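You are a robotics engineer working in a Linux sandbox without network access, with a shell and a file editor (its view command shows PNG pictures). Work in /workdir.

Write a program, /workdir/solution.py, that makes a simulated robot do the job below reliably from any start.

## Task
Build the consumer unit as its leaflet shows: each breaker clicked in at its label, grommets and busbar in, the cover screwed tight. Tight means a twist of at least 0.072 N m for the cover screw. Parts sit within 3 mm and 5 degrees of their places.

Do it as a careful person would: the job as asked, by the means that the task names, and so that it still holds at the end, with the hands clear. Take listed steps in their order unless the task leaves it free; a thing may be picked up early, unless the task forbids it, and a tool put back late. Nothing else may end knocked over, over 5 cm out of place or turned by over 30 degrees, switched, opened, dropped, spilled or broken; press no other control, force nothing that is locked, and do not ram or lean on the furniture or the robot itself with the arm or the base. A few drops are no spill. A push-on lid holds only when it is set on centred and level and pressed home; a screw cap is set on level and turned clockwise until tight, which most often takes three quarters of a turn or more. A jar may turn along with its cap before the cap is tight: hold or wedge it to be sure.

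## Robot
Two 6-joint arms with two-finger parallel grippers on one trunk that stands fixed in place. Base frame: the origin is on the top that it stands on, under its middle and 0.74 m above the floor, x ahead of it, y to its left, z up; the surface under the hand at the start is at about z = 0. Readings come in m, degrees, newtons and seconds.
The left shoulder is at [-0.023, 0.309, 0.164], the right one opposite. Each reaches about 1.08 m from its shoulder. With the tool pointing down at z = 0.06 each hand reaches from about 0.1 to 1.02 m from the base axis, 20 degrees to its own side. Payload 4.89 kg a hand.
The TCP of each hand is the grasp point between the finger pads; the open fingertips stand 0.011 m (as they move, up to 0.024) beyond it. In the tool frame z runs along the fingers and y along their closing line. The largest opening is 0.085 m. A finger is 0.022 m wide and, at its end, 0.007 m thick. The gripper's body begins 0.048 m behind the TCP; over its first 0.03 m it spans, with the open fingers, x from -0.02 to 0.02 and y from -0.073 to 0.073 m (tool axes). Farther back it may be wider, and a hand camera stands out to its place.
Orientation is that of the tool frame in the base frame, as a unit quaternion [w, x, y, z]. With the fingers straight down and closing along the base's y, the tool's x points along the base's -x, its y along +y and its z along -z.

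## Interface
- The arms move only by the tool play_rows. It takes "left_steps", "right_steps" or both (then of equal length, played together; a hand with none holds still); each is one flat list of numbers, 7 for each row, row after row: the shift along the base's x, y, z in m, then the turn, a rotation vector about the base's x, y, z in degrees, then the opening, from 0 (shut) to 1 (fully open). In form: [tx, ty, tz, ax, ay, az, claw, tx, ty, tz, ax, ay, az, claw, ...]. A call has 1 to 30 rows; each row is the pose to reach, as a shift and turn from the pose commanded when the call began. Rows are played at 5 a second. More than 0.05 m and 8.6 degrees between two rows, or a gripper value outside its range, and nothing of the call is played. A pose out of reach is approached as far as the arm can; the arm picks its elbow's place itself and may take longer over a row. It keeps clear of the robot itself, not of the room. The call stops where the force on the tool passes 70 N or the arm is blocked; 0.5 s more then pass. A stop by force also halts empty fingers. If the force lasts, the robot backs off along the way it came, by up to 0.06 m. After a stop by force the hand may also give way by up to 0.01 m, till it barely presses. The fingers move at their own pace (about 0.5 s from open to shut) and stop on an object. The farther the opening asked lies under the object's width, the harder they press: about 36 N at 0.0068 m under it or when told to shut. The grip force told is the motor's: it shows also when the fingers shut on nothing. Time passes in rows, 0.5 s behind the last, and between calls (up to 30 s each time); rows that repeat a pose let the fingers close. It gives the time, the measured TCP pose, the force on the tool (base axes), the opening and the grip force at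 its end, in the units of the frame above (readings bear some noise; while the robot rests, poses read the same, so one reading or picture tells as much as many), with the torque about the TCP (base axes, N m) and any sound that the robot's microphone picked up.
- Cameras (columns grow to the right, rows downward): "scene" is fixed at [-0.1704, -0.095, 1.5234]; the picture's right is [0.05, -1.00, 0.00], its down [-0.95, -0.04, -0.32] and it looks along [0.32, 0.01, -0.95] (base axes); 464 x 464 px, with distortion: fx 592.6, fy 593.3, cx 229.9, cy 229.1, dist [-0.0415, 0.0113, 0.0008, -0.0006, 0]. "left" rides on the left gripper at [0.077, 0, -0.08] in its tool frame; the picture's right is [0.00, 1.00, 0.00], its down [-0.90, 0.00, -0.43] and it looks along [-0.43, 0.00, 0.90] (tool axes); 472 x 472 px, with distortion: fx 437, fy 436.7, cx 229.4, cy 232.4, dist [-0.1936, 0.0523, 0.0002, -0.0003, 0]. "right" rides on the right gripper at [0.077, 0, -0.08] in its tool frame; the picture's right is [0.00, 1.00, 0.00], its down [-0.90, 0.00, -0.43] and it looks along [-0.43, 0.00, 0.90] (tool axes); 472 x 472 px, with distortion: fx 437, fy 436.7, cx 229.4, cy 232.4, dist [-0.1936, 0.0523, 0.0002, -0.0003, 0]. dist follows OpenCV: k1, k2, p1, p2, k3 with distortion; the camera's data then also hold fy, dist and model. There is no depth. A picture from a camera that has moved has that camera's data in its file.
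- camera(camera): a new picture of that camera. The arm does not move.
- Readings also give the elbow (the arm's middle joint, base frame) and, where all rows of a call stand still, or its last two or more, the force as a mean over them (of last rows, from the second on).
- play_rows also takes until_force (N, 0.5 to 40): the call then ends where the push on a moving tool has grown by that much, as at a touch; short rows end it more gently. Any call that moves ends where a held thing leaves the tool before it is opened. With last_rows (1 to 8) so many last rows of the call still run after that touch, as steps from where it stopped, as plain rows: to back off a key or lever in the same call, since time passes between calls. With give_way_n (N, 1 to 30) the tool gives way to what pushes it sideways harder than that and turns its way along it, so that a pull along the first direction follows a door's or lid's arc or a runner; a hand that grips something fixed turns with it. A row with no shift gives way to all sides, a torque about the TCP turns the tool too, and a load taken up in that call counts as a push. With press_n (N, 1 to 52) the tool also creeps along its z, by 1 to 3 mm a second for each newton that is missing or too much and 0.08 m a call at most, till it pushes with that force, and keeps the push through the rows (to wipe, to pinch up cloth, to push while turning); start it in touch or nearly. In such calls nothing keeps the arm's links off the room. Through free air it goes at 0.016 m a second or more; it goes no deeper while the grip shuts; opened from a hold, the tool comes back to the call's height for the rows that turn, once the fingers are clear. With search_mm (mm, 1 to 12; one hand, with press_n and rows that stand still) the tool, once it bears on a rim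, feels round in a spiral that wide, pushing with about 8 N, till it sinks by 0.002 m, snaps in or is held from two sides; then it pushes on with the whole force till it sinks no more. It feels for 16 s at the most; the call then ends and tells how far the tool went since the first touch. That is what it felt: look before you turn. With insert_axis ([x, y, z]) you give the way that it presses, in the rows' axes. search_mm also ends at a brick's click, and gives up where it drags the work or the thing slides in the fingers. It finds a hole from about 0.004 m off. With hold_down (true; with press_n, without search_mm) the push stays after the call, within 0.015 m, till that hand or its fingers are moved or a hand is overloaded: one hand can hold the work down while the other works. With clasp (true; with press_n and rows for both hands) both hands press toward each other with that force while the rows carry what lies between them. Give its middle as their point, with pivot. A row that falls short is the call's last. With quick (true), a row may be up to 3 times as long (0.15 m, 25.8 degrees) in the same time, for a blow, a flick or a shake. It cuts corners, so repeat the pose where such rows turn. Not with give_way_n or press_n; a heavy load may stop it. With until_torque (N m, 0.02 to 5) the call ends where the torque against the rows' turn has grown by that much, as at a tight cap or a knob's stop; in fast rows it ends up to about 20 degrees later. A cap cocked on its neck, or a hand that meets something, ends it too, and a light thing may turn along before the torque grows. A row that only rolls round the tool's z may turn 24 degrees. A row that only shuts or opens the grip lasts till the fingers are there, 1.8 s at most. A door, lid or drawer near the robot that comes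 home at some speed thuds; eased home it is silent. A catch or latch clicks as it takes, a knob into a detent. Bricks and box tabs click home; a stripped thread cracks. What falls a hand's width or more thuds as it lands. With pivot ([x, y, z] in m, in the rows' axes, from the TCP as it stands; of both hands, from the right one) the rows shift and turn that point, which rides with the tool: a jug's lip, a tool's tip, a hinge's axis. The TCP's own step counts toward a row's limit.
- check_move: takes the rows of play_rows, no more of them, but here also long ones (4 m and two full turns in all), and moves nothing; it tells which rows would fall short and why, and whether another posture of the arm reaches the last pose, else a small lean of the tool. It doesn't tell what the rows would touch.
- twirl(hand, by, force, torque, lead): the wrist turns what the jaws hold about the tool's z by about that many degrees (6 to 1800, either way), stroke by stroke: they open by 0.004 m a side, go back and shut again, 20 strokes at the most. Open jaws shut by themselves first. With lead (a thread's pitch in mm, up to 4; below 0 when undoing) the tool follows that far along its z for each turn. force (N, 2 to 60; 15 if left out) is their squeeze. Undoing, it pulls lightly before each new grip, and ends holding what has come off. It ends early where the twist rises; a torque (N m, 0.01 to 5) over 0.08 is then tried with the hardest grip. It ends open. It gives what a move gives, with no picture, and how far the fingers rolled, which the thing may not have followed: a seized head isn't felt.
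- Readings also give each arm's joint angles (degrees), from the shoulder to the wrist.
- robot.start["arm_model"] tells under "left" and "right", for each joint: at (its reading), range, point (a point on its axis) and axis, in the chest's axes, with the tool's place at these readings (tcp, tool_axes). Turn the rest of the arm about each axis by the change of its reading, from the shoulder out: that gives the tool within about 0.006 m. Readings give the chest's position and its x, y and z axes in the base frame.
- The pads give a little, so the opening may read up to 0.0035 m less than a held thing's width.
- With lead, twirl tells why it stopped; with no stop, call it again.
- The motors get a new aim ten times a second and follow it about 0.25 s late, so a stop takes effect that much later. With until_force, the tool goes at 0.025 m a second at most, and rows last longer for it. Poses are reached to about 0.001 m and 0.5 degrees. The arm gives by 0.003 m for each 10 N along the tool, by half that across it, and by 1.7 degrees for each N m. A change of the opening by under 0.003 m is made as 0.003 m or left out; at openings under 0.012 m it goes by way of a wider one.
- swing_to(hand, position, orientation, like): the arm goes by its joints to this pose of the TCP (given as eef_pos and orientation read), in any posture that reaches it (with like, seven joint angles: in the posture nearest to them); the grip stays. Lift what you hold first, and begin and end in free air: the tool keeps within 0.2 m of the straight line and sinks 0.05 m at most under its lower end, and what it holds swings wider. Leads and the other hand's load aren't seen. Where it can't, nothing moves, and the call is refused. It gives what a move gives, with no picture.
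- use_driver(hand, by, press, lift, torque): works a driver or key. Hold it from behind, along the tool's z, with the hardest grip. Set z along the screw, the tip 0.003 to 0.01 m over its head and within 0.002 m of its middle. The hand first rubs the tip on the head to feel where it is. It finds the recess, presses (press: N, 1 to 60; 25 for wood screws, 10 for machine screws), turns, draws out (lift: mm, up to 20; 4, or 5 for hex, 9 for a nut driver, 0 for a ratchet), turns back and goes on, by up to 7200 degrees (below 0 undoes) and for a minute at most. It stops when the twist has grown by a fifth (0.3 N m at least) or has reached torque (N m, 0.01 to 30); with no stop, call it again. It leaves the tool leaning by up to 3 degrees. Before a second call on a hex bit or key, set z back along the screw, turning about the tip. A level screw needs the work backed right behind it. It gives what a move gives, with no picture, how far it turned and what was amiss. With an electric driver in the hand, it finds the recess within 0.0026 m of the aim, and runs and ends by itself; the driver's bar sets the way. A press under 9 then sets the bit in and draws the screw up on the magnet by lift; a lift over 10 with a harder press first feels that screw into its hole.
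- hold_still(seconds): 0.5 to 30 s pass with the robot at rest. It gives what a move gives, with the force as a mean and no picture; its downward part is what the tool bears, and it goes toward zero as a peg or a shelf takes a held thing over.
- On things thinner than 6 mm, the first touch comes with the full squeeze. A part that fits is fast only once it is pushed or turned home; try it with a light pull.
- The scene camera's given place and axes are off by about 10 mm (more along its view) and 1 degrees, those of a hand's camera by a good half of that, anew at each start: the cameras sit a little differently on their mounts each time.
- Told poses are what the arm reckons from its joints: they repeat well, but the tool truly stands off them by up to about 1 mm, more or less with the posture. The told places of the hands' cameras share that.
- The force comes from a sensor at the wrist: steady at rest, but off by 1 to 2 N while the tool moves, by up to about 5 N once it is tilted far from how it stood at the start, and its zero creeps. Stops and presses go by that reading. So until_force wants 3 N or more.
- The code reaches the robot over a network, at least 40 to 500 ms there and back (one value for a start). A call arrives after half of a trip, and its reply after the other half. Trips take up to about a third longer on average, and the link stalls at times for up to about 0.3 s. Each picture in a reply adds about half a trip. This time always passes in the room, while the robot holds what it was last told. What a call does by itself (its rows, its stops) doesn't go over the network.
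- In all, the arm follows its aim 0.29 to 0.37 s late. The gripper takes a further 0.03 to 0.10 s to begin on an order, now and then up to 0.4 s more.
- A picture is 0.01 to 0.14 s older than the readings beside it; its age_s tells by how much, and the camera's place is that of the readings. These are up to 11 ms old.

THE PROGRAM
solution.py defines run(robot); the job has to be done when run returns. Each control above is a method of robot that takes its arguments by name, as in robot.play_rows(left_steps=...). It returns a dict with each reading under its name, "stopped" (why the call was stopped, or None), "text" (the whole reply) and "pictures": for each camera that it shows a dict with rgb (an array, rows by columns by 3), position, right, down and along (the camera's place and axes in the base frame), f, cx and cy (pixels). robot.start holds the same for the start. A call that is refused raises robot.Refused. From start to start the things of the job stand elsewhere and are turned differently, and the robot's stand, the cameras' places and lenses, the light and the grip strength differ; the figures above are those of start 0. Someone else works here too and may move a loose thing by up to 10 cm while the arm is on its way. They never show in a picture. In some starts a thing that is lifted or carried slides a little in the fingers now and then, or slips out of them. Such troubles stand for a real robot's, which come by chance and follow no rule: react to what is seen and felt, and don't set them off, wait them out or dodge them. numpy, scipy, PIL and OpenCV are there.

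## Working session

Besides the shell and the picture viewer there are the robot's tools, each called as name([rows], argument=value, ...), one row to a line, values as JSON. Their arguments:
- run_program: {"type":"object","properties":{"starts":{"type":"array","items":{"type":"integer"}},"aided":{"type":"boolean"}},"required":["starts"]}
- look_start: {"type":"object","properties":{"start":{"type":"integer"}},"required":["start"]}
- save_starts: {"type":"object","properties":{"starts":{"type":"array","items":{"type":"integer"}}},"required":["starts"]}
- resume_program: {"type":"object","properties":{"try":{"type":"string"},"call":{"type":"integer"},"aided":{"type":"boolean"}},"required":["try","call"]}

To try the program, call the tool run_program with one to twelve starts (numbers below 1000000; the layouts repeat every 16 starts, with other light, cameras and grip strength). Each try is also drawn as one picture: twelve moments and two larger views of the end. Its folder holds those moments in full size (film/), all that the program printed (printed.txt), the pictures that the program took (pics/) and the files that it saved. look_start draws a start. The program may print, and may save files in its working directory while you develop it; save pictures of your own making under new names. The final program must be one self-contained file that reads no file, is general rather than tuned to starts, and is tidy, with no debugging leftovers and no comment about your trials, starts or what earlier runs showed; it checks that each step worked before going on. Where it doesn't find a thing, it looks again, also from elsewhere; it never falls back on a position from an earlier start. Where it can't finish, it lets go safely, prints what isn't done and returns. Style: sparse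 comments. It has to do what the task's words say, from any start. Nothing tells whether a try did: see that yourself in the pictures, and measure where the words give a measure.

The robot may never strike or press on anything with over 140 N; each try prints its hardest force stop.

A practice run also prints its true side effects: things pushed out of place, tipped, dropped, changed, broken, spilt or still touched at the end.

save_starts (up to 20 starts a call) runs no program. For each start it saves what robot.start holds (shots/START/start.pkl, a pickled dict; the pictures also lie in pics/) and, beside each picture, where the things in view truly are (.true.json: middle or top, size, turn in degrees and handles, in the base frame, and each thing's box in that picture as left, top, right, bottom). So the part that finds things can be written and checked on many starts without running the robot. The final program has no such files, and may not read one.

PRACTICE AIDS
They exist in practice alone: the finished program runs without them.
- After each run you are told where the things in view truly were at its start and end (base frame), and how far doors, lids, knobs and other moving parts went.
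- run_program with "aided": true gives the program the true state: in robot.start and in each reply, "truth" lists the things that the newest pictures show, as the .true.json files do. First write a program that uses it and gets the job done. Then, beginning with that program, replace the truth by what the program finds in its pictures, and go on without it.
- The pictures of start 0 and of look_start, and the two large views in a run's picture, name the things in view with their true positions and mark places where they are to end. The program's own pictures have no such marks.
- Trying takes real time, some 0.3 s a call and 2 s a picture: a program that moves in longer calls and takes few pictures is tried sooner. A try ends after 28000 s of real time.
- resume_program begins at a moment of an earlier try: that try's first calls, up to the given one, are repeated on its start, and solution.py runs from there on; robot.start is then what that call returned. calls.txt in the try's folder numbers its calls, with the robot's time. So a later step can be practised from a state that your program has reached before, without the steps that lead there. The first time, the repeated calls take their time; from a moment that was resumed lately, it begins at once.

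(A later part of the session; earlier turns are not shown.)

View /workdir/runs/052_start132/film.png

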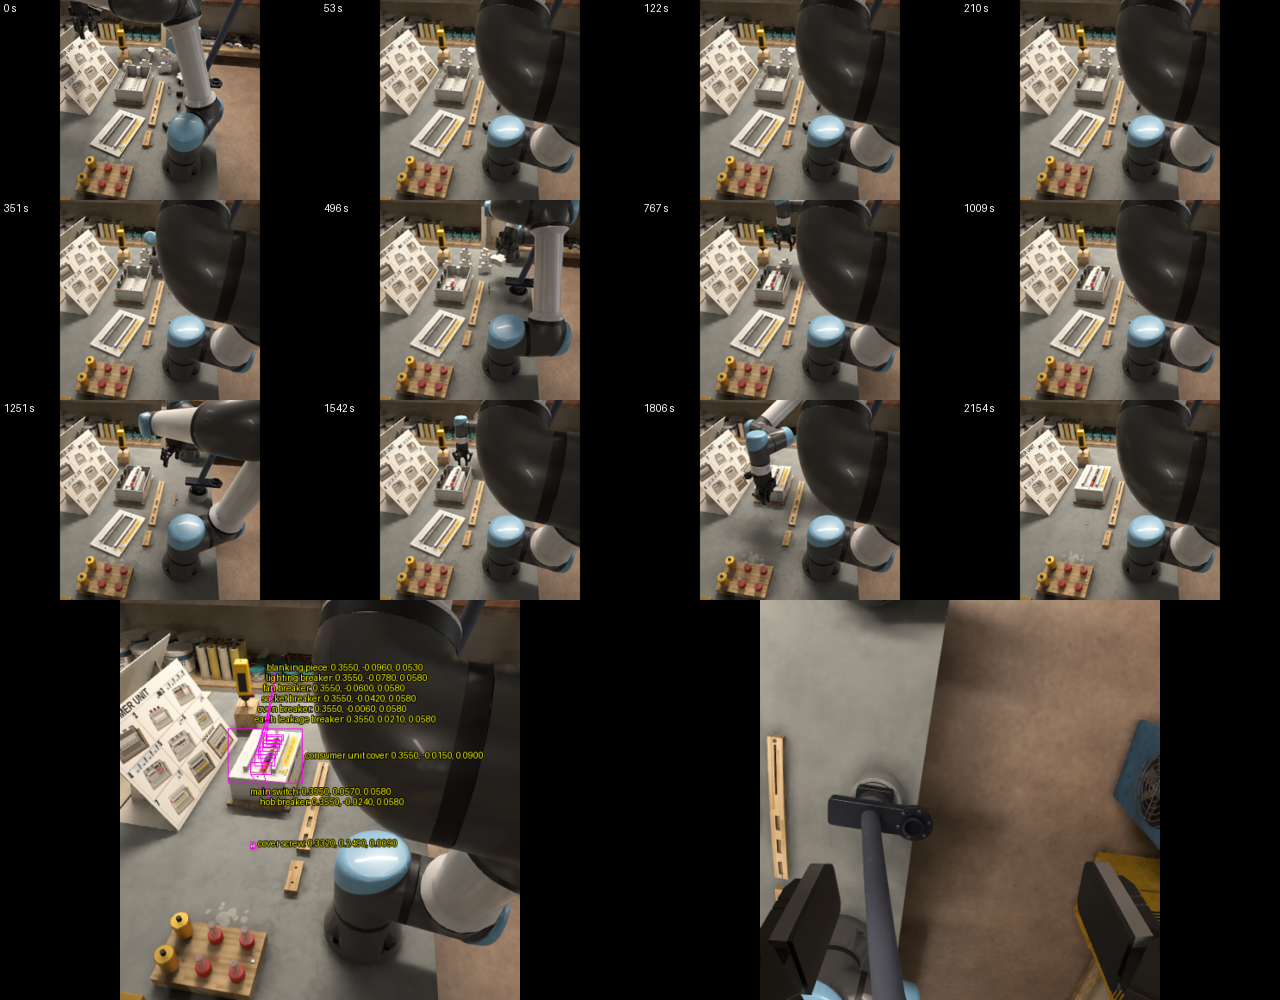

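```bash
cd /workdir; head -5 runs/052_start132/calls.txt; grep -n -i -E "thud|leaves|left the|slid|slip" runs/052_start132/calls.txt | head -20; cat src/e_screw.py src/e_find.py
```

```text
1 5.8 s play_rows
2 7.9 s play_rows
3 8.0 s camera
4 13.2 s play_rows
5 13.2 s camera


# ---------------------------------------------------------------- seeing screws

def screw_outline(T, eye):
    """Points around a screw's silhouette, and the way out at each."""
    sight = unit(carry(inv(T), eye))
    side = unit(np.cross(Z, sight))
    front = np.cross(side, Z) * np.sign(sight[2])
    marks = [(s * r * side + z * Z, s * side) for r, low, high in ((2.25, -13.6, 0), (4.3, 0, 3.8))
             for z in np.arange(low + 0.5, high) for s in (-1, 1)]
    for r, z, way, hidden in ((1.95, -13.8, -1, 0), (3.8, 3.8, 1, 0), (4.3, 0, -1, 2.75)):
        for t in np.arange(0.4 - r, r, 0.9):
            if abs(t) >= hidden:
                d = math.sqrt(r * r - t * t)
                marks.append((t * side - way * d * front + z * Z, t * abs(sight[2]) * side + way * max(d, 0.2 * r) * Z))
    points, out = np.array(marks).transpose(1, 0, 2)
    return carry(T, points * MM), unit(out) @ T[:3, :3].T


def match_screw(poses, shifts, views, others=()):
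    """Of these poses and shifts, the one with the best outline, glints within and calm without; and its score."""
    scores, middle = np.zeros((len(poses), len(shifts))), carry(poses[0], SCREW.centre)
    for view in views:
        light = np.log(view.rgb.mean(2) + 12)
        busy = cv2.GaussianBlur(np.abs(light - cv2.GaussianBlur(light, (0, 0), 1.5)), (0, 0), 0.8)
        chart = np.dstack([cv2.Sobel(light, -1, 1, 0) / 8, cv2.Sobel(light, -1, 0, 1) / 8, busy / (busy + 0.015)])
        slide = (view.project(middle + shifts) - view.project(middle))[:, None]
        scale = view.f[0] * MM / np.linalg.norm(middle - view.T[:3, 3])
        for row, T in zip(scores, poses):
            points, out = screw_outline(T, view.T[:3, 3])
            shown, uv = view.sees(points, others), view.project(points)
            if shown.sum() >= 12:
                uv, out = uv[shown], unit(view.project(points + 1e-4 * out) - uv)[shown]
                on, within, without = (cv2.remap(chart, np.float32(uv + mm * scale * out + slide), None, cv2.INTER_LINEAR)
                                       for mm in (0, -1.2, 1.8))
                step = np.abs((on[..., :2] * out).sum(-1))
                row += (step / (step + 0.04) + 0.5 * (within[..., 2] - without[..., 2])).sum(1) / (0.3 * len(shown) + 0.7 * len(uv))
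    i, k = np.unravel_index(scores.argmax(), scores.shape)
    return pose(shifts[k]) @ poses[i], scores[i, k] / len(views)


def lattice(reach, step):
    ticks = np.arange(-reach, reach + step / 2, step) * MM
    return np.array([(x, y, 0) for x in ticks for y in ticks])


SCREW_LYING = pose((0, 0, 0.0041), ry(79.5))


def lying_screw(near, views, others, reach, yaw=None):
    """The pose and the score of a screw that lies within reach (mm) of a point, on the table or on the cover."""
    def turned(point, headings):
        rest = shift(z=LID_Z * (near[2] > 0.08)) @ pose(-carry(SCREW_LYING, SCREW.centre) * [1, 1, 0]) @ SCREW_LYING
        return [pose(point * [1, 1, 0], rz(a)) @ rest for a in headings]

    T, _ = match_screw(turned(near, range(0, 360, 8) if yaw is None else [yaw]), lattice(reach, 0.6), views, others)
    yaws = heading(T[:3, 2]) + np.arange(-9, 10, 1.5) if yaw is None else [yaw]
    return match_screw(turned(carry(T, SCREW.centre), yaws), lattice(1, 0.2), views, others)


def glint_on_cover(T, views):
    """The place of a glinting, untinted thing on the open parts of the cover of the box at T, if there is one."""
    x, y = np.mgrid[-112:113, -71:72]
    grid, charts = carry(T, np.dstack([x * MM, y * MM, np.full(x.shape, LID_Z + 0.002)])), []
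    blank = (((np.abs(x) > 93) | (np.abs(y) > 44)) & (np.hypot(np.abs(x) - HOLES[1] / MM, y) > 8)
             & ((y > -47) | (np.abs(x + 78) > -0.6 * (y + 42))))
    for view in views:
        light = np.log(view.sample(view.project(grid)) + 8)
        tint = light[..., 0] - light[..., 2]
        busy = np.abs(light - cv2.GaussianBlur(light, (0, 0), 2))[..., 0] * (tint < np.median(tint) + 0.2)
        charts.append(cv2.GaussianBlur(busy * blank, (0, 0), 3))
    chart = np.median(charts, 0)
    note("dark", chart.max(), x.ravel()[chart.argmax()], y.ravel()[chart.argmax()])
    return grid[chart == chart.max()][:int(chart.max() > 0.05)]


# ---------------------------------------------------------------- searching the table

CELL, BINS = 0.002, 12


def unveiled(view, things):
    """Which pixels show none of these things."""
    coarse = view.size // 4 + 1
    rays, eye = view.rays(np.indices(coarse).reshape(2, -1).T * 4.0), view.T[:3, 3]
    ground = eye + rays * (eye[2] / np.maximum(-rays[:, 2:], 0.1))
    free = in_sight(eye, ground, things).reshape(coarse)
    free = cv2.erode(free.astype(np.uint8), np.ones((3, 3), np.uint8))
    u, v = ((np.arange(n) + 2) // 4 for n in view.size)
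    return free[np.ix_(u.clip(0, coarse[0] - 1), v.clip(0, coarse[1] - 1))].T > 0


def edge_rays(view, free):
    """The picture's edge points as pairs of rays, a step apart along the edge, and their strengths."""
    gx, gy = (cv2.Sobel(view.rgb, cv2.CV_32F, *d) / 8 for d in ((1, 0), (0, 1)))
    xx, yy, xy = (gx * gx).sum(2), (gy * gy).sum(2), (gx * gy).sum(2)
    size = np.sqrt(xx + yy)
    v, u = np.nonzero((size > 1.5 * view.grain) & free)
    angle = np.arctan2(2 * xy[v, u], (xx - yy)[v, u]) / 2
    uv, normal = np.c_[u, v].astype(float), np.c_[np.cos(angle), np.sin(angle)]
    a, c = (ndimage.map_coordinates(size, (uv + s * normal).T[::-1], order=1) for s in (-1, 1))
    b = size[v, u]
    peak = (b >= a) & (b > c) & ((uv > 1) & (uv < view.size - 2)).all(1)
    uv = (uv + normal * (0.5 * (a - c) / np.where(peak, a - 2 * b + c, -1))[:, None])[peak]
    strength = (b ** 2 / (b ** 2 + (3 * view.grain) ** 2))[peak]
    return view.rays(uv), view.rays(uv + normal[peak, ::-1] * [-1, 1]), strength


def same_place(a, b, within):
    return a.shape is b.shape and np.linalg.norm(a.middle - b.middle) < within


class Survey:
    """Edges of many pictures, laid on level planes: at their own height they agree."""

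    def __init__(self, views, low, high):
        self.views, self.low = views, np.array(low, float)
        self.size = np.ceil((np.array(high) - low) / CELL).astype(int)
        self.free = [unveiled(v, v.hides) for v in views]
        self.forget([])

    def forget(self, known):
        """Leaves out the edges that these things account for."""
        self.bare = [free & unveiled(v, known) for v, free in zip(self.views, self.free)]
        self.rays, self.levels = [edge_rays(v, bare) for v, bare in zip(self.views, self.bare)], {}

    def grid(self, every, z):
        coarse = self.size // every + 1
        return np.c_[self.low + np.indices(coarse).reshape(2, -1).T * every * CELL, np.full(coarse.prod(), z)], coarse

    def spread_out(self, values, coarse, every):
        warp = np.array([[every, 0, 0], [0, every, 0]], float)
        return cv2.warpAffine(values.reshape(coarse).astype(np.float32), warp, tuple(map(int, self.size[::-1])),
                              borderMode=cv2.BORDER_REPLICATE)

    def cover(self, z):
        """How many pictures show each cell of this level."""
        (grid, coarse), count = self.grid(6, z), 0
        for view, free in zip(self.views, self.free):
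            uv = view.project(grid)
            u, v = np.clip(uv, 0, view.size - 1).astype(int).T
            count = count + (free[v, u] & ((uv > 1) & (uv < view.size - 2)).all(1))
        return self.spread_out(count, coarse, 6)

    def level(self, z):
        z = round(z / 0.003) * 0.003
        if z not in self.levels:
            total = np.zeros((*self.size, BINS), np.float32)
            for view, (a, b, strength) in zip(self.views, self.rays):
                eye = view.T[:3, 3]
                p, q = (eye[:2] + r[:, :2] * ((z - eye[2]) / np.minimum(r[:, 2], -1e-3))[:, None] for r in (a, b))
                cell = np.round((p - self.low) / CELL).astype(int)
                keep = ((cell >= 0) & (cell < self.size)).all(1) & (a[:, 2] < -0.4)
                if not keep.any():
                    continue
                bins = np.arctan2(*(q - p)[keep].T[::-1]) / np.pi * BINS
                first = cell[keep].min(0)
                i, j = (cell[keep] - first).T
                marks = np.zeros((i.max() + 1, j.max() + 1, BINS), np.float32)
                for k in (np.floor(bins), np.ceil(bins)):
                    np.maximum.at(marks, (i, j, k.astype(int) % BINS), strength[keep])
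                marks = cv2.addWeighted(marks, 1 / 3, cv2.dilate(marks, np.ones((3, 3), np.uint8)), 2 / 3, 0)
                total[first[0]:first[0] + len(marks), first[1]:first[1] + marks.shape[1]] += marks
            total = np.ascontiguousarray(total.transpose(2, 0, 1)) / (np.maximum(self.cover(z), 1) + 0.7)
            self.levels[z] = (100 * np.clip(total - cv2.blur(total.mean(0), (9, 9)), 0, 1)).astype(np.uint8)
        return self.levels[z]

    def sweep(self, shape, rest, most, span=180, taken=()):
        """The likeliest poses of a shape that rests like this, with their shares of matching edges."""
        centre = carry(rest, shape.centre) * [1, 1, 0]
        points, tangents = shape.outline(carry(inv(rest), centre + Z))
        P, along = carry(rest, points) - centre, tangents @ rest[:3, :3].T
        eyes = [carry(inv(rest), centre + rz(a) @ [0.3, 0, 1]) for a in range(45, 360, 90)]
        open_sky = sum(shape.cast(eye, points - eye)[0] > 1 - 0.8 * MM for eye in eyes)
        keep = np.flatnonzero((np.abs(along[:, 2]) < 0.9) & (open_sky >= 3) & (P[:, 2] < 0.085))
        keep = keep[np.unique(np.linspace(0, len(keep) - 1, 70).astype(int))]
        P, along = P[keep], along[keep]
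        radius = np.hypot(P[:, 0], P[:, 1]).max()
        size = np.ptp(P, axis=0)
        slim = [1.1 * size[0], 0] if size[0] > 1.5 * size[1] and size[1] < 0.03 else None
        pad, (n, m) = int(radius / CELL) + 2, self.size
        maps = {z: np.pad(self.level(z), ((0, 0), (pad, pad), (pad, pad))) for z in set(P[:, 2].round(3))}
        best, yaws = np.zeros((n, m), np.uint16), np.zeros((n, m), np.float32)
        for yaw in np.linspace(-span, span, math.ceil(2 * span / min(10, math.degrees(0.004 / radius))) + 1):
            cells = np.round((P @ rz(yaw).T)[:, :2] / CELL).astype(int) + pad
            bins = np.round((np.arctan2(along[:, 1], along[:, 0]) + math.radians(yaw)) / np.pi * BINS).astype(int)
            total = np.zeros((n, m), np.uint16)
            for z, k, (i, j) in zip(P[:, 2].round(3), bins % BINS, cells):
                total += maps[z][k, i:i + n, j:j + m]
            if slim:
                step = np.round(rz(yaw)[:2, :2] @ slim / CELL).astype(int)
                total = cv2.subtract(total, (np.roll(total, step, (0, 1)) + np.roll(total, -step, (0, 1))) // 3)
            yaws[total > best] = yaw
            best = np.maximum(best, total)
        for thing in taken:
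            for piece in carry(thing.T, thing.shape.corners).reshape(-1, 8, 3):
                self.fill(best, piece, 0)
        found = []
        for _ in range(most):
            i, j = np.unravel_index(best.argmax(), best.shape)
            place = pose([*(self.low + CELL * np.array([i, j])), 0], rz(yaws[i, j]))
            found.append((best[i, j] / 100 / len(P), place @ pose(-centre) @ rest))
            cv2.circle(best, (int(j), int(i)), 5, 0, -1)
        return found

    def pick_out(self, wanted, known, tilted, hints):
        """The things that show best, with their scores; wanted holds (name, shape, rests, how many), hints (name, pose)."""
        found, best, most = [], [], {name: count for name, _, _, count in wanted}
        for name, shape, rests, count in wanted:
            guesses = [T for rest in rests for _, T in self.sweep(shape, rest, count + 2, taken=known)]
            for T in guesses:
                T, score, seen = fit(shape, T, self.views, reaches=(5, 3, 2, 2), others=known)
                found.append((score, seen, Thing(name, shape, T)))
                hints = hints + [(name, T)] * bool(tilted and score > 0.3)
            for T in (T for hinted, T in hints if hinted is name):
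                T, score, seen = fit(shape, T, self.views, TILTED if tilted else ON_TABLE, reaches=(8, 6, 4, 3, 2, 2), others=known)
                found.append(((score - 0.05 * tilted) * is_borne(shape, T, known), seen, Thing(name, shape, T)))
        found = [(score - 0.5 * max(0, off_colour(t.shape, t.T, self.views, known) - 0.3), seen, t)
                 for score, seen, t in found if score > 0.3 and seen > 25]
        for score, seen, thing in sorted(found, key=lambda f: -f[0]):
            outdone = any(same_place(t, thing, 0.02) and s > score - 0.07 and n > 1.6 * seen for s, n, t in found)
            room = sum(t.name is thing.name for _, t in best) < most[thing.name] and not overlaps(thing, [t for _, t in best])
            if room and not outdone and not any(same_place(t, thing, 0.008) for t in known):
                best.append((score, thing))
        return best

    def specks(self, most):
        """Small, lone, glinting spots on the bare table, the plainest first."""
        grid, coarse = self.grid(1, 0.003)
        total, count = np.zeros((2, *coarse), np.float32)
        for view, bare in zip(self.views, self.bare):
            light = np.log(view.rgb.mean(2) + 8)
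            busy = cv2.GaussianBlur(np.abs(light - cv2.GaussianBlur(light, (0, 0), 2.5)), (0, 0), 1.5)
            uv = view.project(grid).reshape(*coarse, 2).astype(np.float32)
            shown = cv2.remap(bare.astype(np.float32), uv, None, cv2.INTER_NEAREST)
            total += shown * np.sqrt(cv2.remap(busy, uv, None, cv2.INTER_LINEAR))
            count += shown
        busy = (total / (count + 0.1)) ** 2
        ring = np.abs(np.hypot(*np.indices((21, 21)) - 10) - 8.5) < 1.5
        lone = cv2.GaussianBlur(busy, (0, 0), 2) - 0.6 * cv2.dilate(busy, ring.astype(np.uint8))
        lone[cv2.erode(count, np.ones((3, 3), np.uint8)) < 1] = 0
        found = []
        for _ in range(most):
            i, j = np.unravel_index(lone.argmax(), lone.shape)
            found.append((float(lone[i, j]), np.array([*(self.low + CELL * np.array([i, j])), 0.003])))
            cv2.circle(lone, (int(j), int(i)), 7, 0, -1)
        return found

    def fill(self, chart, points, value):
        cells = np.round((points[:, :2] - self.low) / CELL).astype(np.int32)[:, ::-1]
        cv2.fillConvexPoly(chart, cv2.convexHull(np.ascontiguousarray(cells)), value)

    def foreign(self, things):
        """Blocks around the coloured patches of the table that no known thing accounts for."""
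        grid, coarse = self.grid(3, 0.01)
        seen, coloured = np.zeros((2, len(grid)))
        for view in self.views:
            free = view.sees(grid, things)
            if free.sum() > 100:
                colours = np.log(view.sample(view.project(grid[free]))[:, 0] + 8)
                hues = colours[:, [0, 2]] - colours[:, [1]]
                seen[free] += 1
                coloured[free] += np.linalg.norm(hues - np.median(hues, 0), axis=1) > 0.2
        mask = (self.spread_out(coloured > 0.7 * seen, coarse, 3) > 0.5).astype(np.uint8)
        mask = cv2.morphologyEx(mask, cv2.MORPH_OPEN, np.ones((7, 7), np.uint8))
        blocks = []
        for outline in cv2.findContours(mask, cv2.RETR_EXTERNAL, cv2.CHAIN_APPROX_SIMPLE)[0]:
            middle, size, yaw = cv2.minAreaRect(np.ascontiguousarray(outline[..., ::-1]))
            a, b = np.array(size) * CELL / 2 / MM
            if min(a, b) > 16:
                shape = Shape([box("wood", a + 3, b + 3, (0, 25)), box("wood", a - 15, b - 15, (0, 85))], 1000)
                blocks.append(Thing("foreign", shape, pose([*(self.low + CELL * np.array(middle)), 0], rz(yaw))))
        return blocks


ROUGH = spread((20, 20, 10), (0.8, 0.8, 5))


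def spot_box(view, around, reach, rest, span):
    """Where one picture, taken at its word, has the box."""
    guesses = Survey([view], around[:2] - reach - 0.15, around[:2] + reach + 0.15).sweep(BASE, rest, 3, span)
    fits = [fit(BASE, T @ turn(rz(a)), [view], ROUGH, reaches=(8, 6, 4, 3, 2, 2)) for _, T in guesses for a in (0, 180)]
    return max(fits, key=lambda f: f[1] * f[2] ** 0.3)


def calibrate(mount, T, views):
    """Fits the box and the hand camera's true place together; mount is changed in place."""
    mount[:] = np.eye(4)
    pinned = []
    for view in views:
        place, score, _ = spot_box(view, T[:3, 3], 0.02, turn(rz(heading(T[:3, 0]))), 2)
        if score > 0.5:
            pinned.append((place, Edges(BASE, place, view).pin(place)))
    if len(pinned) < 3:
        return T, 0.0
    yaw = heading(sum(place[:3, 0] for place, _ in pinned))
    pinned = [e for place, e in pinned if place[:3, 0] @ rz(yaw)[:, 0] > 0]
    T = T0 = pose(T[:3, 3] * [1, 1, 0], rz(yaw))
    x, sigma = np.zeros(12), np.r_[spread((30, 30, 0.5), (0.2, 0.2, 10)), spread((5, 5, 9), (0.6, 0.6, 0.6))]
    for reach in (100, 20, 4, 3, 2):
        seen = pinned if reach > 10 else [Edges(BASE, T, v).search(T, reach) for v in views]
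        for width in (0.8, 0.55, 0.4):
            H, b = np.diag(sigma ** -2.0), -x / sigma ** 2
            for e in seen:
                miss, w, P, slope = e.match(T, width * reach)
                J = np.c_[twist_rows(P, slope, T[:3, 3], np.eye(3)),
                          -twist_rows(P, slope, e.view.T[:3, 3], e.view.told[:3, :3])]
                H += J.T @ (J * w[:, None])
                b += J.T @ (miss * w)
            x = x + np.linalg.solve(H, b)
            T, mount[:] = nudge(T0, x[:6], T0[:3, 3], np.eye(3)), pose(x[6:9], from_rotvec(x[9:]))
    return T, sorted(e.match(T, 1.6)[1].sum() / max(e.weight.sum(), 1) for e in seen)[1]
```

```bash
cd /workdir; cat src/j_work.py
```

```text
# ---------------------------------------------------------------- taking and placing

FIRM, SLIPPED = spread((0.6, 1.5, 0.3), (0.4, 1.5, 0.6)), spread((4, 1.5, 4), (0.5, 8, 0.6))
FIXED = spread((2, 2, 0.8), (0.25, 0.25, 0.4))
TRIES = 20
SCREW_LENGTH, STANDING, PAD_GIVE, TIGHT_NM = 0.014, 0.005, 0.0014, 0.1


class Fitting:
    """How a part goes in: the points that it passes and the height at which it is caught, from its place; the push."""

    def __init__(self, way, caught, force, clicks=False):
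        self.way, self.caught, self.force, self.clicks = np.array(way) * MM, caught * MM, force, clicks


class Work:
    def __init__(self, bench):
        self.bench = bench

    def locate(self, part, arm, close):
        """Fits the part to a new picture; tells whether it was about where it was thought to be."""
        views, others = [arm.look()], self.bench.besides(part)
        if part.shape is SCREW:
            T, score = lying_screw(part.middle, views, others, 5, heading(part.T[:3, 2]))
            note("   free", lying_screw(part.middle, views, others, 5)[1])
            seen, T = score > max(0.58, lying_screw(part.middle, views, others, 5)[1] - 0.14), T if close else part.T
            hidden = views[0].sees(carry(part.T, SCREW.points), others).mean() < 0.5
        else:
            T, score, count = fit_part(part, part.T, views, others, 4, sigma=NEARBY, reaches=WIDE, slack=0)
            seen, hidden = score > (0.35 if is_at(T, part.T) else 0.41 if close else 0.48), count < 20
        note("locate", part.name, score, (T - part.T)[:3, 3] / MM, apart(T, part.T)[1], "hidden" if hidden else "")
        if hidden:
            return True
        if not seen:
            raise Astray(f"the {part.name} has moved")
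        (far, angle), part.T = apart(T, part.T), T
        return far < 0.01 and angle < 15 and (close or self.identify(part, views))

    def identify(self, part, views):
        """Tells whether an upright breaker is the one it was taken for; else it changes places with that one."""
        alike = [t for t in self.bench.things if isinstance(t, Part) and t.kind is part.kind and not t.done]
        costs = np.array(misfits(alike, part.T, views, self.bench.besides(part)))
        if part.T[2, 2] < 0.95 or costs.min() > costs[alike.index(part)] - 0.1:
            return True
        other = alike[costs.argmin()]
        note("SWAP", part.name, other.name, costs)
        part.T, other.T = other.T, part.T
        return False

    def take(self, part, move):
        arm, grip, screw = move.arm, move.grip, part.shape is SCREW
        arm.opening = grip.opening
        arm.travel(arm.chain.ik(approach(part.T @ grip.T)))
        arm.way_out = arm.T
        for close, back in enumerate((0.016, 0.002) if screw else (0, 0)):
            if not self.locate(part, arm, close):
                return False
            tool = part.T @ grip.T
            if back == 0 and (np.array(apart(arm.T, tool)) < [0.002, 2]).all():
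                break
            if apart(arm.T, tool)[0] > 0.07:
                arm.straight(tool @ shift(z=-0.06))
            if arm.touch(tool @ shift(z=-back), 6, 0.002 if screw and close else 0.005):
                raise Astray(f"something is in the way of the {part.name}")
        if screw:
            arm.settle(shift(z=0.003) @ tool)
            with contextlib.suppress(Stalled):
                arm.touch(shift(z=-0.004) @ tool, 3, 0.001)
        note("down", (arm.T - tool)[:3, 3] / MM, apart(arm.T, tool)[1])
        off = inv(shift(z=screw * ((tool - arm.T)[2, 3] - PAD_GIVE)) @ arm.T) @ tool
        held = pose(off[:3, 3] * [1, 0, 1], from_rotvec(rotvec(off[:3, :3]) * Y)) @ inv(grip.T)  # the jaws centre it
        arm.grip(0)
        note("gap", arm.gap, grip.width)
        if arm.gap < EMPTY or (move.final and abs(arm.gap - grip.width) > 0.003):
            arm.grip(grip.opening)
            raise Astray(f"the fingers missed the {part.name}")
        arm.load, arm.hold, arm.way_out = Thing(part.name, part.shape, held), arm.gap, hoist(part.shape, part.T, arm.T)
        self.bench.things = self.bench.besides(part)
        return True

    def check_hold(self, arm, view):
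        """Corrects the load's place in the hand."""
        def fitted(T, sigma):
            return fit(arm.load.shape, T, [view], sigma, arm.T[:3, :3], WIDE[1:], pivot=arm.T[:3, 3], slack=0)[:2]

        T, score = fitted(arm.held, FIRM)
        slips = [(0, 0, 0)] + [(x, z, a) for x in (-5, 0, 5) for z in (0, 5) for a in (-10, 0, 10) if score < 0.55]
        slid = [fitted(arm.T @ pose((x * MM, 0, z * MM), ry(a)) @ arm.load.T, SLIPPED) for x, z, a in slips]
        note("   firm", score, "slid", max(s for _, s in slid))
        T, score = max([(T, score)] + slid, key=lambda f: f[1] - (f[0] is not T) * (0.035 + 8 * apart(f[0], arm.held)[0]))
        held = inv(arm.T) @ T
        note("in hand", score, (held - arm.load.T)[:3, 3] / MM, np.degrees(rotvec(held[:3, :3] @ arm.load.T[:3, :3].T)))
        if score < 0.4:
            raise Trouble(f"can't see how the {arm.load.name} is held")
        arm.load.T = held

    def box_from(self, arm, view):
        """The box's pose as this arm has it in its present posture; once the cover is on, that shows it."""
        shown = next((t for t in self.bench.named("cover") if t.done), self.bench.box)
        place = inv(self.bench.box.T) @ shown.T
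        others = self.bench.besides(shown) + ([Thing("load", arm.load.shape, arm.held)] if arm.load else [])
        T, score, count = fit(shown.shape, arm.box @ place, [view], FIXED, reaches=WIDE, others=others, slack=0)
        note("box", score, count, (inv(arm.box @ place) @ T)[:3, 3] / MM)
        return T @ inv(place) if score > 0.5 and count > 30 else arm.box

    def let_go(self, part, move):
        arm = move.arm
        part.T, arm.load = arm.held, None
        self.bench.things.append(part)
        arm.grip(move.grip.opening)
        arm.way_out = approach(arm.T)
        arm.straight(arm.way_out)

    def carry_to(self, part, move, T):
        arm = move.arm
        arm.travel(arm.chain.ik(hoist(part.shape, T, T @ move.grip.T)))
        arm.way_out = arm.T

    def set_down(self, part, move):
        arm, sure = move.arm, False
        self.carry_to(part, move, move.target)
        if part.shape is not SCREW:
            with contextlib.suppress(Trouble):
                self.check_hold(arm, arm.look())
                sure = move.grip in part.kind.grips
        tool = move.target @ inv(arm.load.T)
        if self.held_badly(part, move, move.target):
            tool, sure = move.target @ move.grip.T, False
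        if not arm.touch(shift(z=0.012) @ tool):
            arm.touch(shift(z=-0.04) @ tool, 3, 0.001)
        elif sure or part.shape is SCREW:
            self.bench.unseen.append(Thing("unseen", tube(30, arm.held[2, 3] / MM), pose(move.target[:3, 3] * [1, 1, 0])))
            raise Trouble("the place on the table isn't free")
        note("set", (arm.T - tool)[:3, 3] / MM)
        self.let_go(part, move)
        part.T = move.target
        if not sure:
            self.bench.search(part)

    def held_badly(self, part, move, T):
        """Whether the part has slid so far in the fingers that they can't leave it at T."""
        arm, grip = move.arm, move.grip
        far, angle = apart(arm.load.T, inv(grip.T))
        as_held = Grip(inv(arm.load.T), grip.width, grip.opening, 0, True)
        return (far > 0.004 or angle > 5) and Planner(self.bench, part).cost(arm, as_held, T, SQUEEZE) == np.inf

    def aim(self, part, move):
        """Looks at the load and the box; gives the box's pose as this arm has it."""
        view = move.arm.look()
        self.check_hold(move.arm, view)
        if self.held_badly(part, move, self.bench.box.T @ move.target):
            raise Trouble(f"the {part.name} has slid in the fingers")
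        return self.box_from(move.arm, view)

    def push_home(self, arm, tool, fitting, more=0):
        """Presses the load in; tells whether the hand got to its pose tool and the load holds there."""
        arm.press(fitting.force + more)
        note("press", (arm.T - tool)[:3, 3] / MM, arm.force, arm.heard)
        if (arm.T - tool)[2, 3] > (0.006 if arm.load.shape is GROMMET else 0.0025):
            return False
        return not fitting.clicks or "snap" in arm.heard or arm.touch(shift(z=0.003) @ arm.T, 3, 0.0005)

    def seat(self, part, move, fitting):
        arm = move.arm
        arm.heard = ""
        if is_at(arm.held, arm.box @ move.target) and self.push_home(arm, arm.box @ move.target @ inv(arm.load.T), fitting):
            self.let_go(part, move)
            part.T, part.done = self.bench.box.T @ move.target, True
            return
        self.carry_to(part, move, arm.box @ shift(fitting.way[0, 0]) @ move.target)
        for attempt in range(4):
            box, arm.heard = self.aim(part, move), ""
            tool = box @ move.target @ inv(arm.load.T)

            def at(point):
                return pose(box[:3, :3] @ point) @ tool

            def height():
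                return (arm.T - tool)[2, 3]

            if not any(arm.touch(at(point)) for point in fitting.way):
                arm.touch(at(-0.004 * Z), 5, 0.002)
            note("touch", (arm.T - tool)[:3, 3] / MM, arm.force)
            if fitting.caught < height() < fitting.way[-1, 2]:
                arm.press(9, search_mm=2 + attempt)
                note("search", (arm.T - tool)[:3, 3] / MM, arm.force)
                if 0.003 < height() < fitting.caught:
                    arm.touch(shift(z=-0.004 - height()) @ arm.T, 8, 0.002)
                    note("on", (arm.T - tool)[:3, 3] / MM, arm.force)
            if height() < fitting.caught and self.push_home(arm, tool, fitting, 2 * attempt):
                self.let_go(part, move)
                return self.confirm(part, move)
            arm.straight(arm.way_out)
        raise Trouble(f"the {part.name} won't go in")

    def confirm(self, part, move):
        """Sees that the part has stayed in its place."""
        arm, bench = move.arm, self.bench
        part.T = bench.box.T @ move.target
        for attempt in range(3):
            view = arm.look_at(part.middle, 0.2 + 0.05 * attempt, angles((20, 35))) if attempt else arm.look()
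            if view is None:
                continue
            goal, others = self.box_from(arm, view) @ move.target, bench.besides(part)
            T, score, count = fit(part.shape, goal, [view], spread((2, 2, 2), (2, 2, 2)), others=others, slack=0)
            far, angle = apart(T, goal)
            note("seated", score, count, (inv(goal) @ T)[:3, 3] / MM, angle)
            if score > 0.52 and count > 20 and part.shape is GROMMET and (T - goal)[2, 3] > 0.0016:
                raise Proud("the grommet won't go all the way in")
            if score > 0.52 and count > 20 and far < 0.003 and angle < 4:
                part.done = True
                return
        raise Astray(f"the {part.name} isn't in its place")

    def stand_in_hole(self, screw, move):
        """Feels for the hole with the screw's tip, each time where it is likeliest."""
        arm, offsets = move.arm, lattice(4, 0.2)

        def probe(offset):
            arm.settle(pose(offset + 0.004 * Z) @ on_lid)
            arm.touch(pose(offset - 0.011 * Z) @ on_lid, 3, 0.001)
            note("probe", offset[:2] / MM, (arm.T - on_lid)[:3, 3] / MM)
            return (arm.T - on_lid)[:3, 3]

        def back_off():
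            arm.straight(shift(z=(on_lid - arm.T)[2, 3] + 0.008) @ arm.T, 0.004)

        self.carry_to(screw, move, arm.box @ move.target)
        for _ in range(2):
            for _ in range(2):
                on_lid = shift(z=SCREW_LENGTH - STANDING) @ self.box_from(arm, arm.look()) @ move.target @ inv(arm.load.T)
                arm.touch(shift(z=0.01) @ on_lid @ shift(y=0.005))
            if not arm.touch(shift(z=-0.007) @ on_lid @ shift(y=0.005), 3, 0.001):
                raise Trouble("the screw's tip doesn't meet the cover")
            note("level", (arm.T - on_lid)[2, 3] / MM, "toward", arm.T[:2, 2])
            on_lid[2, 3] = arm.T[2, 3]
            belief = np.exp(-0.5 * (offsets ** 2).sum(1) / 0.0011 ** 2)
            for _ in range(10):
                back_off()
                reached = probe(offsets[ndimage.gaussian_filter(belief.reshape(41, 41), 2.5).argmax()])
                if reached[2] < -0.0045:
                    self.let_go(screw, move)
                    screw.T, screw.done = self.bench.box.T @ move.target, True
                    return
                miss = np.linalg.norm((offsets - reached)[:, :2], axis=1)
                in_thread, in_lid = (1 / (1 + np.exp((miss - radius) / 0.00015)) for radius in (0.0006, 0.0014))
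                belief *= 0.04 + (in_lid - in_thread if reached[2] < -0.0012 else 1 - in_lid)
            back_off()
        raise Trouble("the screw doesn't find its hole")

    def plan(self, part, places, failed):
        """The next move: of this part, or else of a neighbour that is in its way."""
        bench = self.bench
        for margins in (USUAL, SQUEEZE):
            if move := Planner(bench, part).next_move(places, margins, failed):
                return part, move
        loose = [t for t in bench.besides(part) if isinstance(t, Part) and t.kind.grips and not t.done and t.name != "driver"]
        for neighbour in sorted(loose, key=lambda t: np.linalg.norm(t.middle - part.middle))[:4]:
            planner = Planner(bench, neighbour)
            if Planner(bench, part, [neighbour]).next_move(places, USUAL):
                bench.unseen.append(Thing("unseen", tube(110, 1), pose(part.middle * [1, 1, 0])))
                move = planner.to_table(planner.rests()[0], planner.starts(USUAL))
                bench.unseen.pop()
                if move:
                    return neighbour, move
        planner = Planner(bench, part)
        if move := part.shape is not SCREW and planner.rescue(failed) or planner.next_move(places, BOLD, failed):
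            return part, move
        raise Trouble(f"no hand can get at the {part.name}")

    def recover(self, part, move, trouble):
        """Gets the hand clear and empty, and finds out where the part is."""
        arm, origin = move.arm, part.T
        for _ in range(4):
            try:
                if arm.load and arm.gap < EMPTY:
                    part.T, arm.load = arm.held, None
                elif arm.load and arm.gap < arm.hold - 0.005:
                    arm.hold, arm.load.T = arm.gap, shift(z=0.03) @ arm.load.T
                if not arm.withdraw() and arm.load:
                    trouble = Astray(f"the {part.name} is stuck")
                    self.let_go(part, move)
                if arm.load:
                    self.put_away(part, move)
                    return
                break
            except Trouble as again:
                note("again", again)
                trouble = again
        if arm.load:
            raise trouble
        if isinstance(trouble, Astray):
            self.bench.search(part, origin)

    def put_away(self, part, move):
        if part.name == "driver":
            return self.return_driver(part, move)
        planner = Planner(self.bench, part)
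        for rest in planner.rests():
            if down := planner.to_table(rest, [(0, move.arm, move.grip)]):
                return self.set_down(part, down)
        raise Trouble(f"there is no place for the {part.name}")

    def persist(self, part, places, finish):
        """Brings the part to one of the places, by way of the table if need be, and has finish do the rest."""
        failed, proud, last = [], 0, f"the {part.name} can't be gripped as needed"
        for arm in self.bench.arms:
            arm.stalls.clear()
        for _ in range(TRIES):
            thing, move = self.plan(part, places, failed)
            note("plan", thing.name, move.arm.name, move.final, move.cost, downward(move.grip, thing.T))
            failed.append((move.arm, move.grip))
            try:
                if not self.take(thing, move):
                    failed.pop()
                    continue
                failed.clear()
                if move.final:
                    return finish(part, move)
                self.set_down(thing, move)
            except Trouble as trouble:
                note("TROUBLE", trouble)
                last, middle = str(trouble), thing.middle
                self.bench.shunned += [] if move.final else [carry(move.target, thing.shape.centre)]
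                self.recover(thing, move, trouble)
                if np.linalg.norm(thing.middle - middle) > 0.005:
                    failed.clear()
                proud += isinstance(trouble, Proud)
                if proud == 2:
                    part.T, part.felt, proud = part.T @ part.kind.twin, True, 0
        raise Trouble(last)

    def install(self, part, places, fitting=None):
        """Puts the part in whichever of the places is free and handiest."""
        taken = [inv(self.bench.box.T) @ t.T for t in self.bench.named(part.name) if t.done]
        free = [place for place in places if all(apart(place, T)[0] > MM for T in taken)]
        self.persist(part, free, functools.partial(self.seat, fitting=fitting) if fitting else self.stand_in_hole)

    def gauge(self, driver, move):
        """Finds how far the bit stands out of the hand by setting it on the cover, beside the screw."""
        arm = move.arm
        on_lid = self.aim(driver, move) @ shift(0, 0.015, LID_Z - move.target[2, 3]) @ move.target @ inv(arm.load.T)
        if not (arm.touch(shift(z=0.01) @ on_lid) or arm.touch(shift(z=-0.01) @ on_lid, 3, 0.001)):
            raise Trouble("the driver's bit doesn't meet the cover")
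        note("gauge", (arm.T - on_lid)[:3, 3] / MM, arm.force)
        arm.load.T = shift(z=(arm.T - on_lid)[2, 3] + PAD_GIVE) @ arm.load.T
        arm.straight(arm.way_out)

    def drive(self, driver, move, screw):
        arm, head = move.arm, inv(self.bench.box.T) @ screw.T
        place = pose(head[:3, 3] + 0.01 * Z)
        ends = Planner(self.bench, driver).endings([place], [(arm, move.grip)])
        if not ends:
            raise Trouble("the driver can't be brought to the screw")
        end = min(ends, key=lambda m: m.cost + apart(arm.held, arm.box @ m.target)[1] / 200)
        self.carry_to(driver, end, arm.box @ end.target)
        self.gauge(driver, end)
        for dx, dy in ((0, 0), (0, 0), (2, 0), (-2, 0), (0, 2), (0, -2)):
            tool = shift(dx * MM, dy * MM) @ self.aim(driver, end) @ end.target @ inv(arm.load.T)
            arm.touch(tool)
            arm.heard = ""
            reply = arm.call("use_driver", hand=arm.name, by=5400, press=10, lift=4, torque=TIGHT_NM)
            sunk = (tool - arm.T)[2, 3]
            note("drive", reply["stopped"], arm.heard, (arm.T - tool)[:3, 3] / MM)
            arm.straight(shift(z=0.012) @ arm.T, 0.005)
            arm.straight(arm.way_out)
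            if "twist" in str(reply["stopped"]) and sunk > 0.0133:
                return
        raise Trouble("a screw won't go tight")

    def return_driver(self, driver, move):
        arm = move.arm
        self.carry_to(driver, move, driver.T)
        for attempt in range(3):
            self.check_hold(arm, arm.look())
            tool = driver.T @ inv(arm.load.T)
            arm.touch(shift(z=-0.004) @ tool)
            note("home", (arm.T - tool)[:3, 3] / MM)
            if (arm.T - tool)[2, 3] > 0.05:
                arm.press(6, search_mm=3 + attempt)
                arm.touch(shift(z=(tool - arm.T)[2, 3] - 0.004) @ arm.T)
                note("home", (arm.T - tool)[:3, 3] / MM)
            if (arm.T - tool)[2, 3] < 0.006:
                return self.let_go(driver, move)
            arm.straight(arm.way_out)
        raise Trouble("the driver won't go into its block")

    def tighten(self):
        loose = self.bench.named("screw")

        def finish(driver, move):
            while loose:
                self.drive(driver, move, loose[0])
                loose.pop(0)
            self.return_driver(driver, move)

        self.persist(self.bench.named("driver")[0], [shift(z=LID_Z + 0.015)], finish)

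    def clear_hands(self):
        for arm in self.bench.arms:
            with contextlib.suppress(Trouble):
                if arm.load:
                    arm.touch(shift(z=-arm.held[2, 3] - 0.005) @ arm.T)
                    arm.load = None
                    arm.grip(min(arm.gap + 0.016, FULL_GAP))
                    arm.way_out = approach(arm.T)
                if not arm.parked:
                    arm.travel(PARKED)
```

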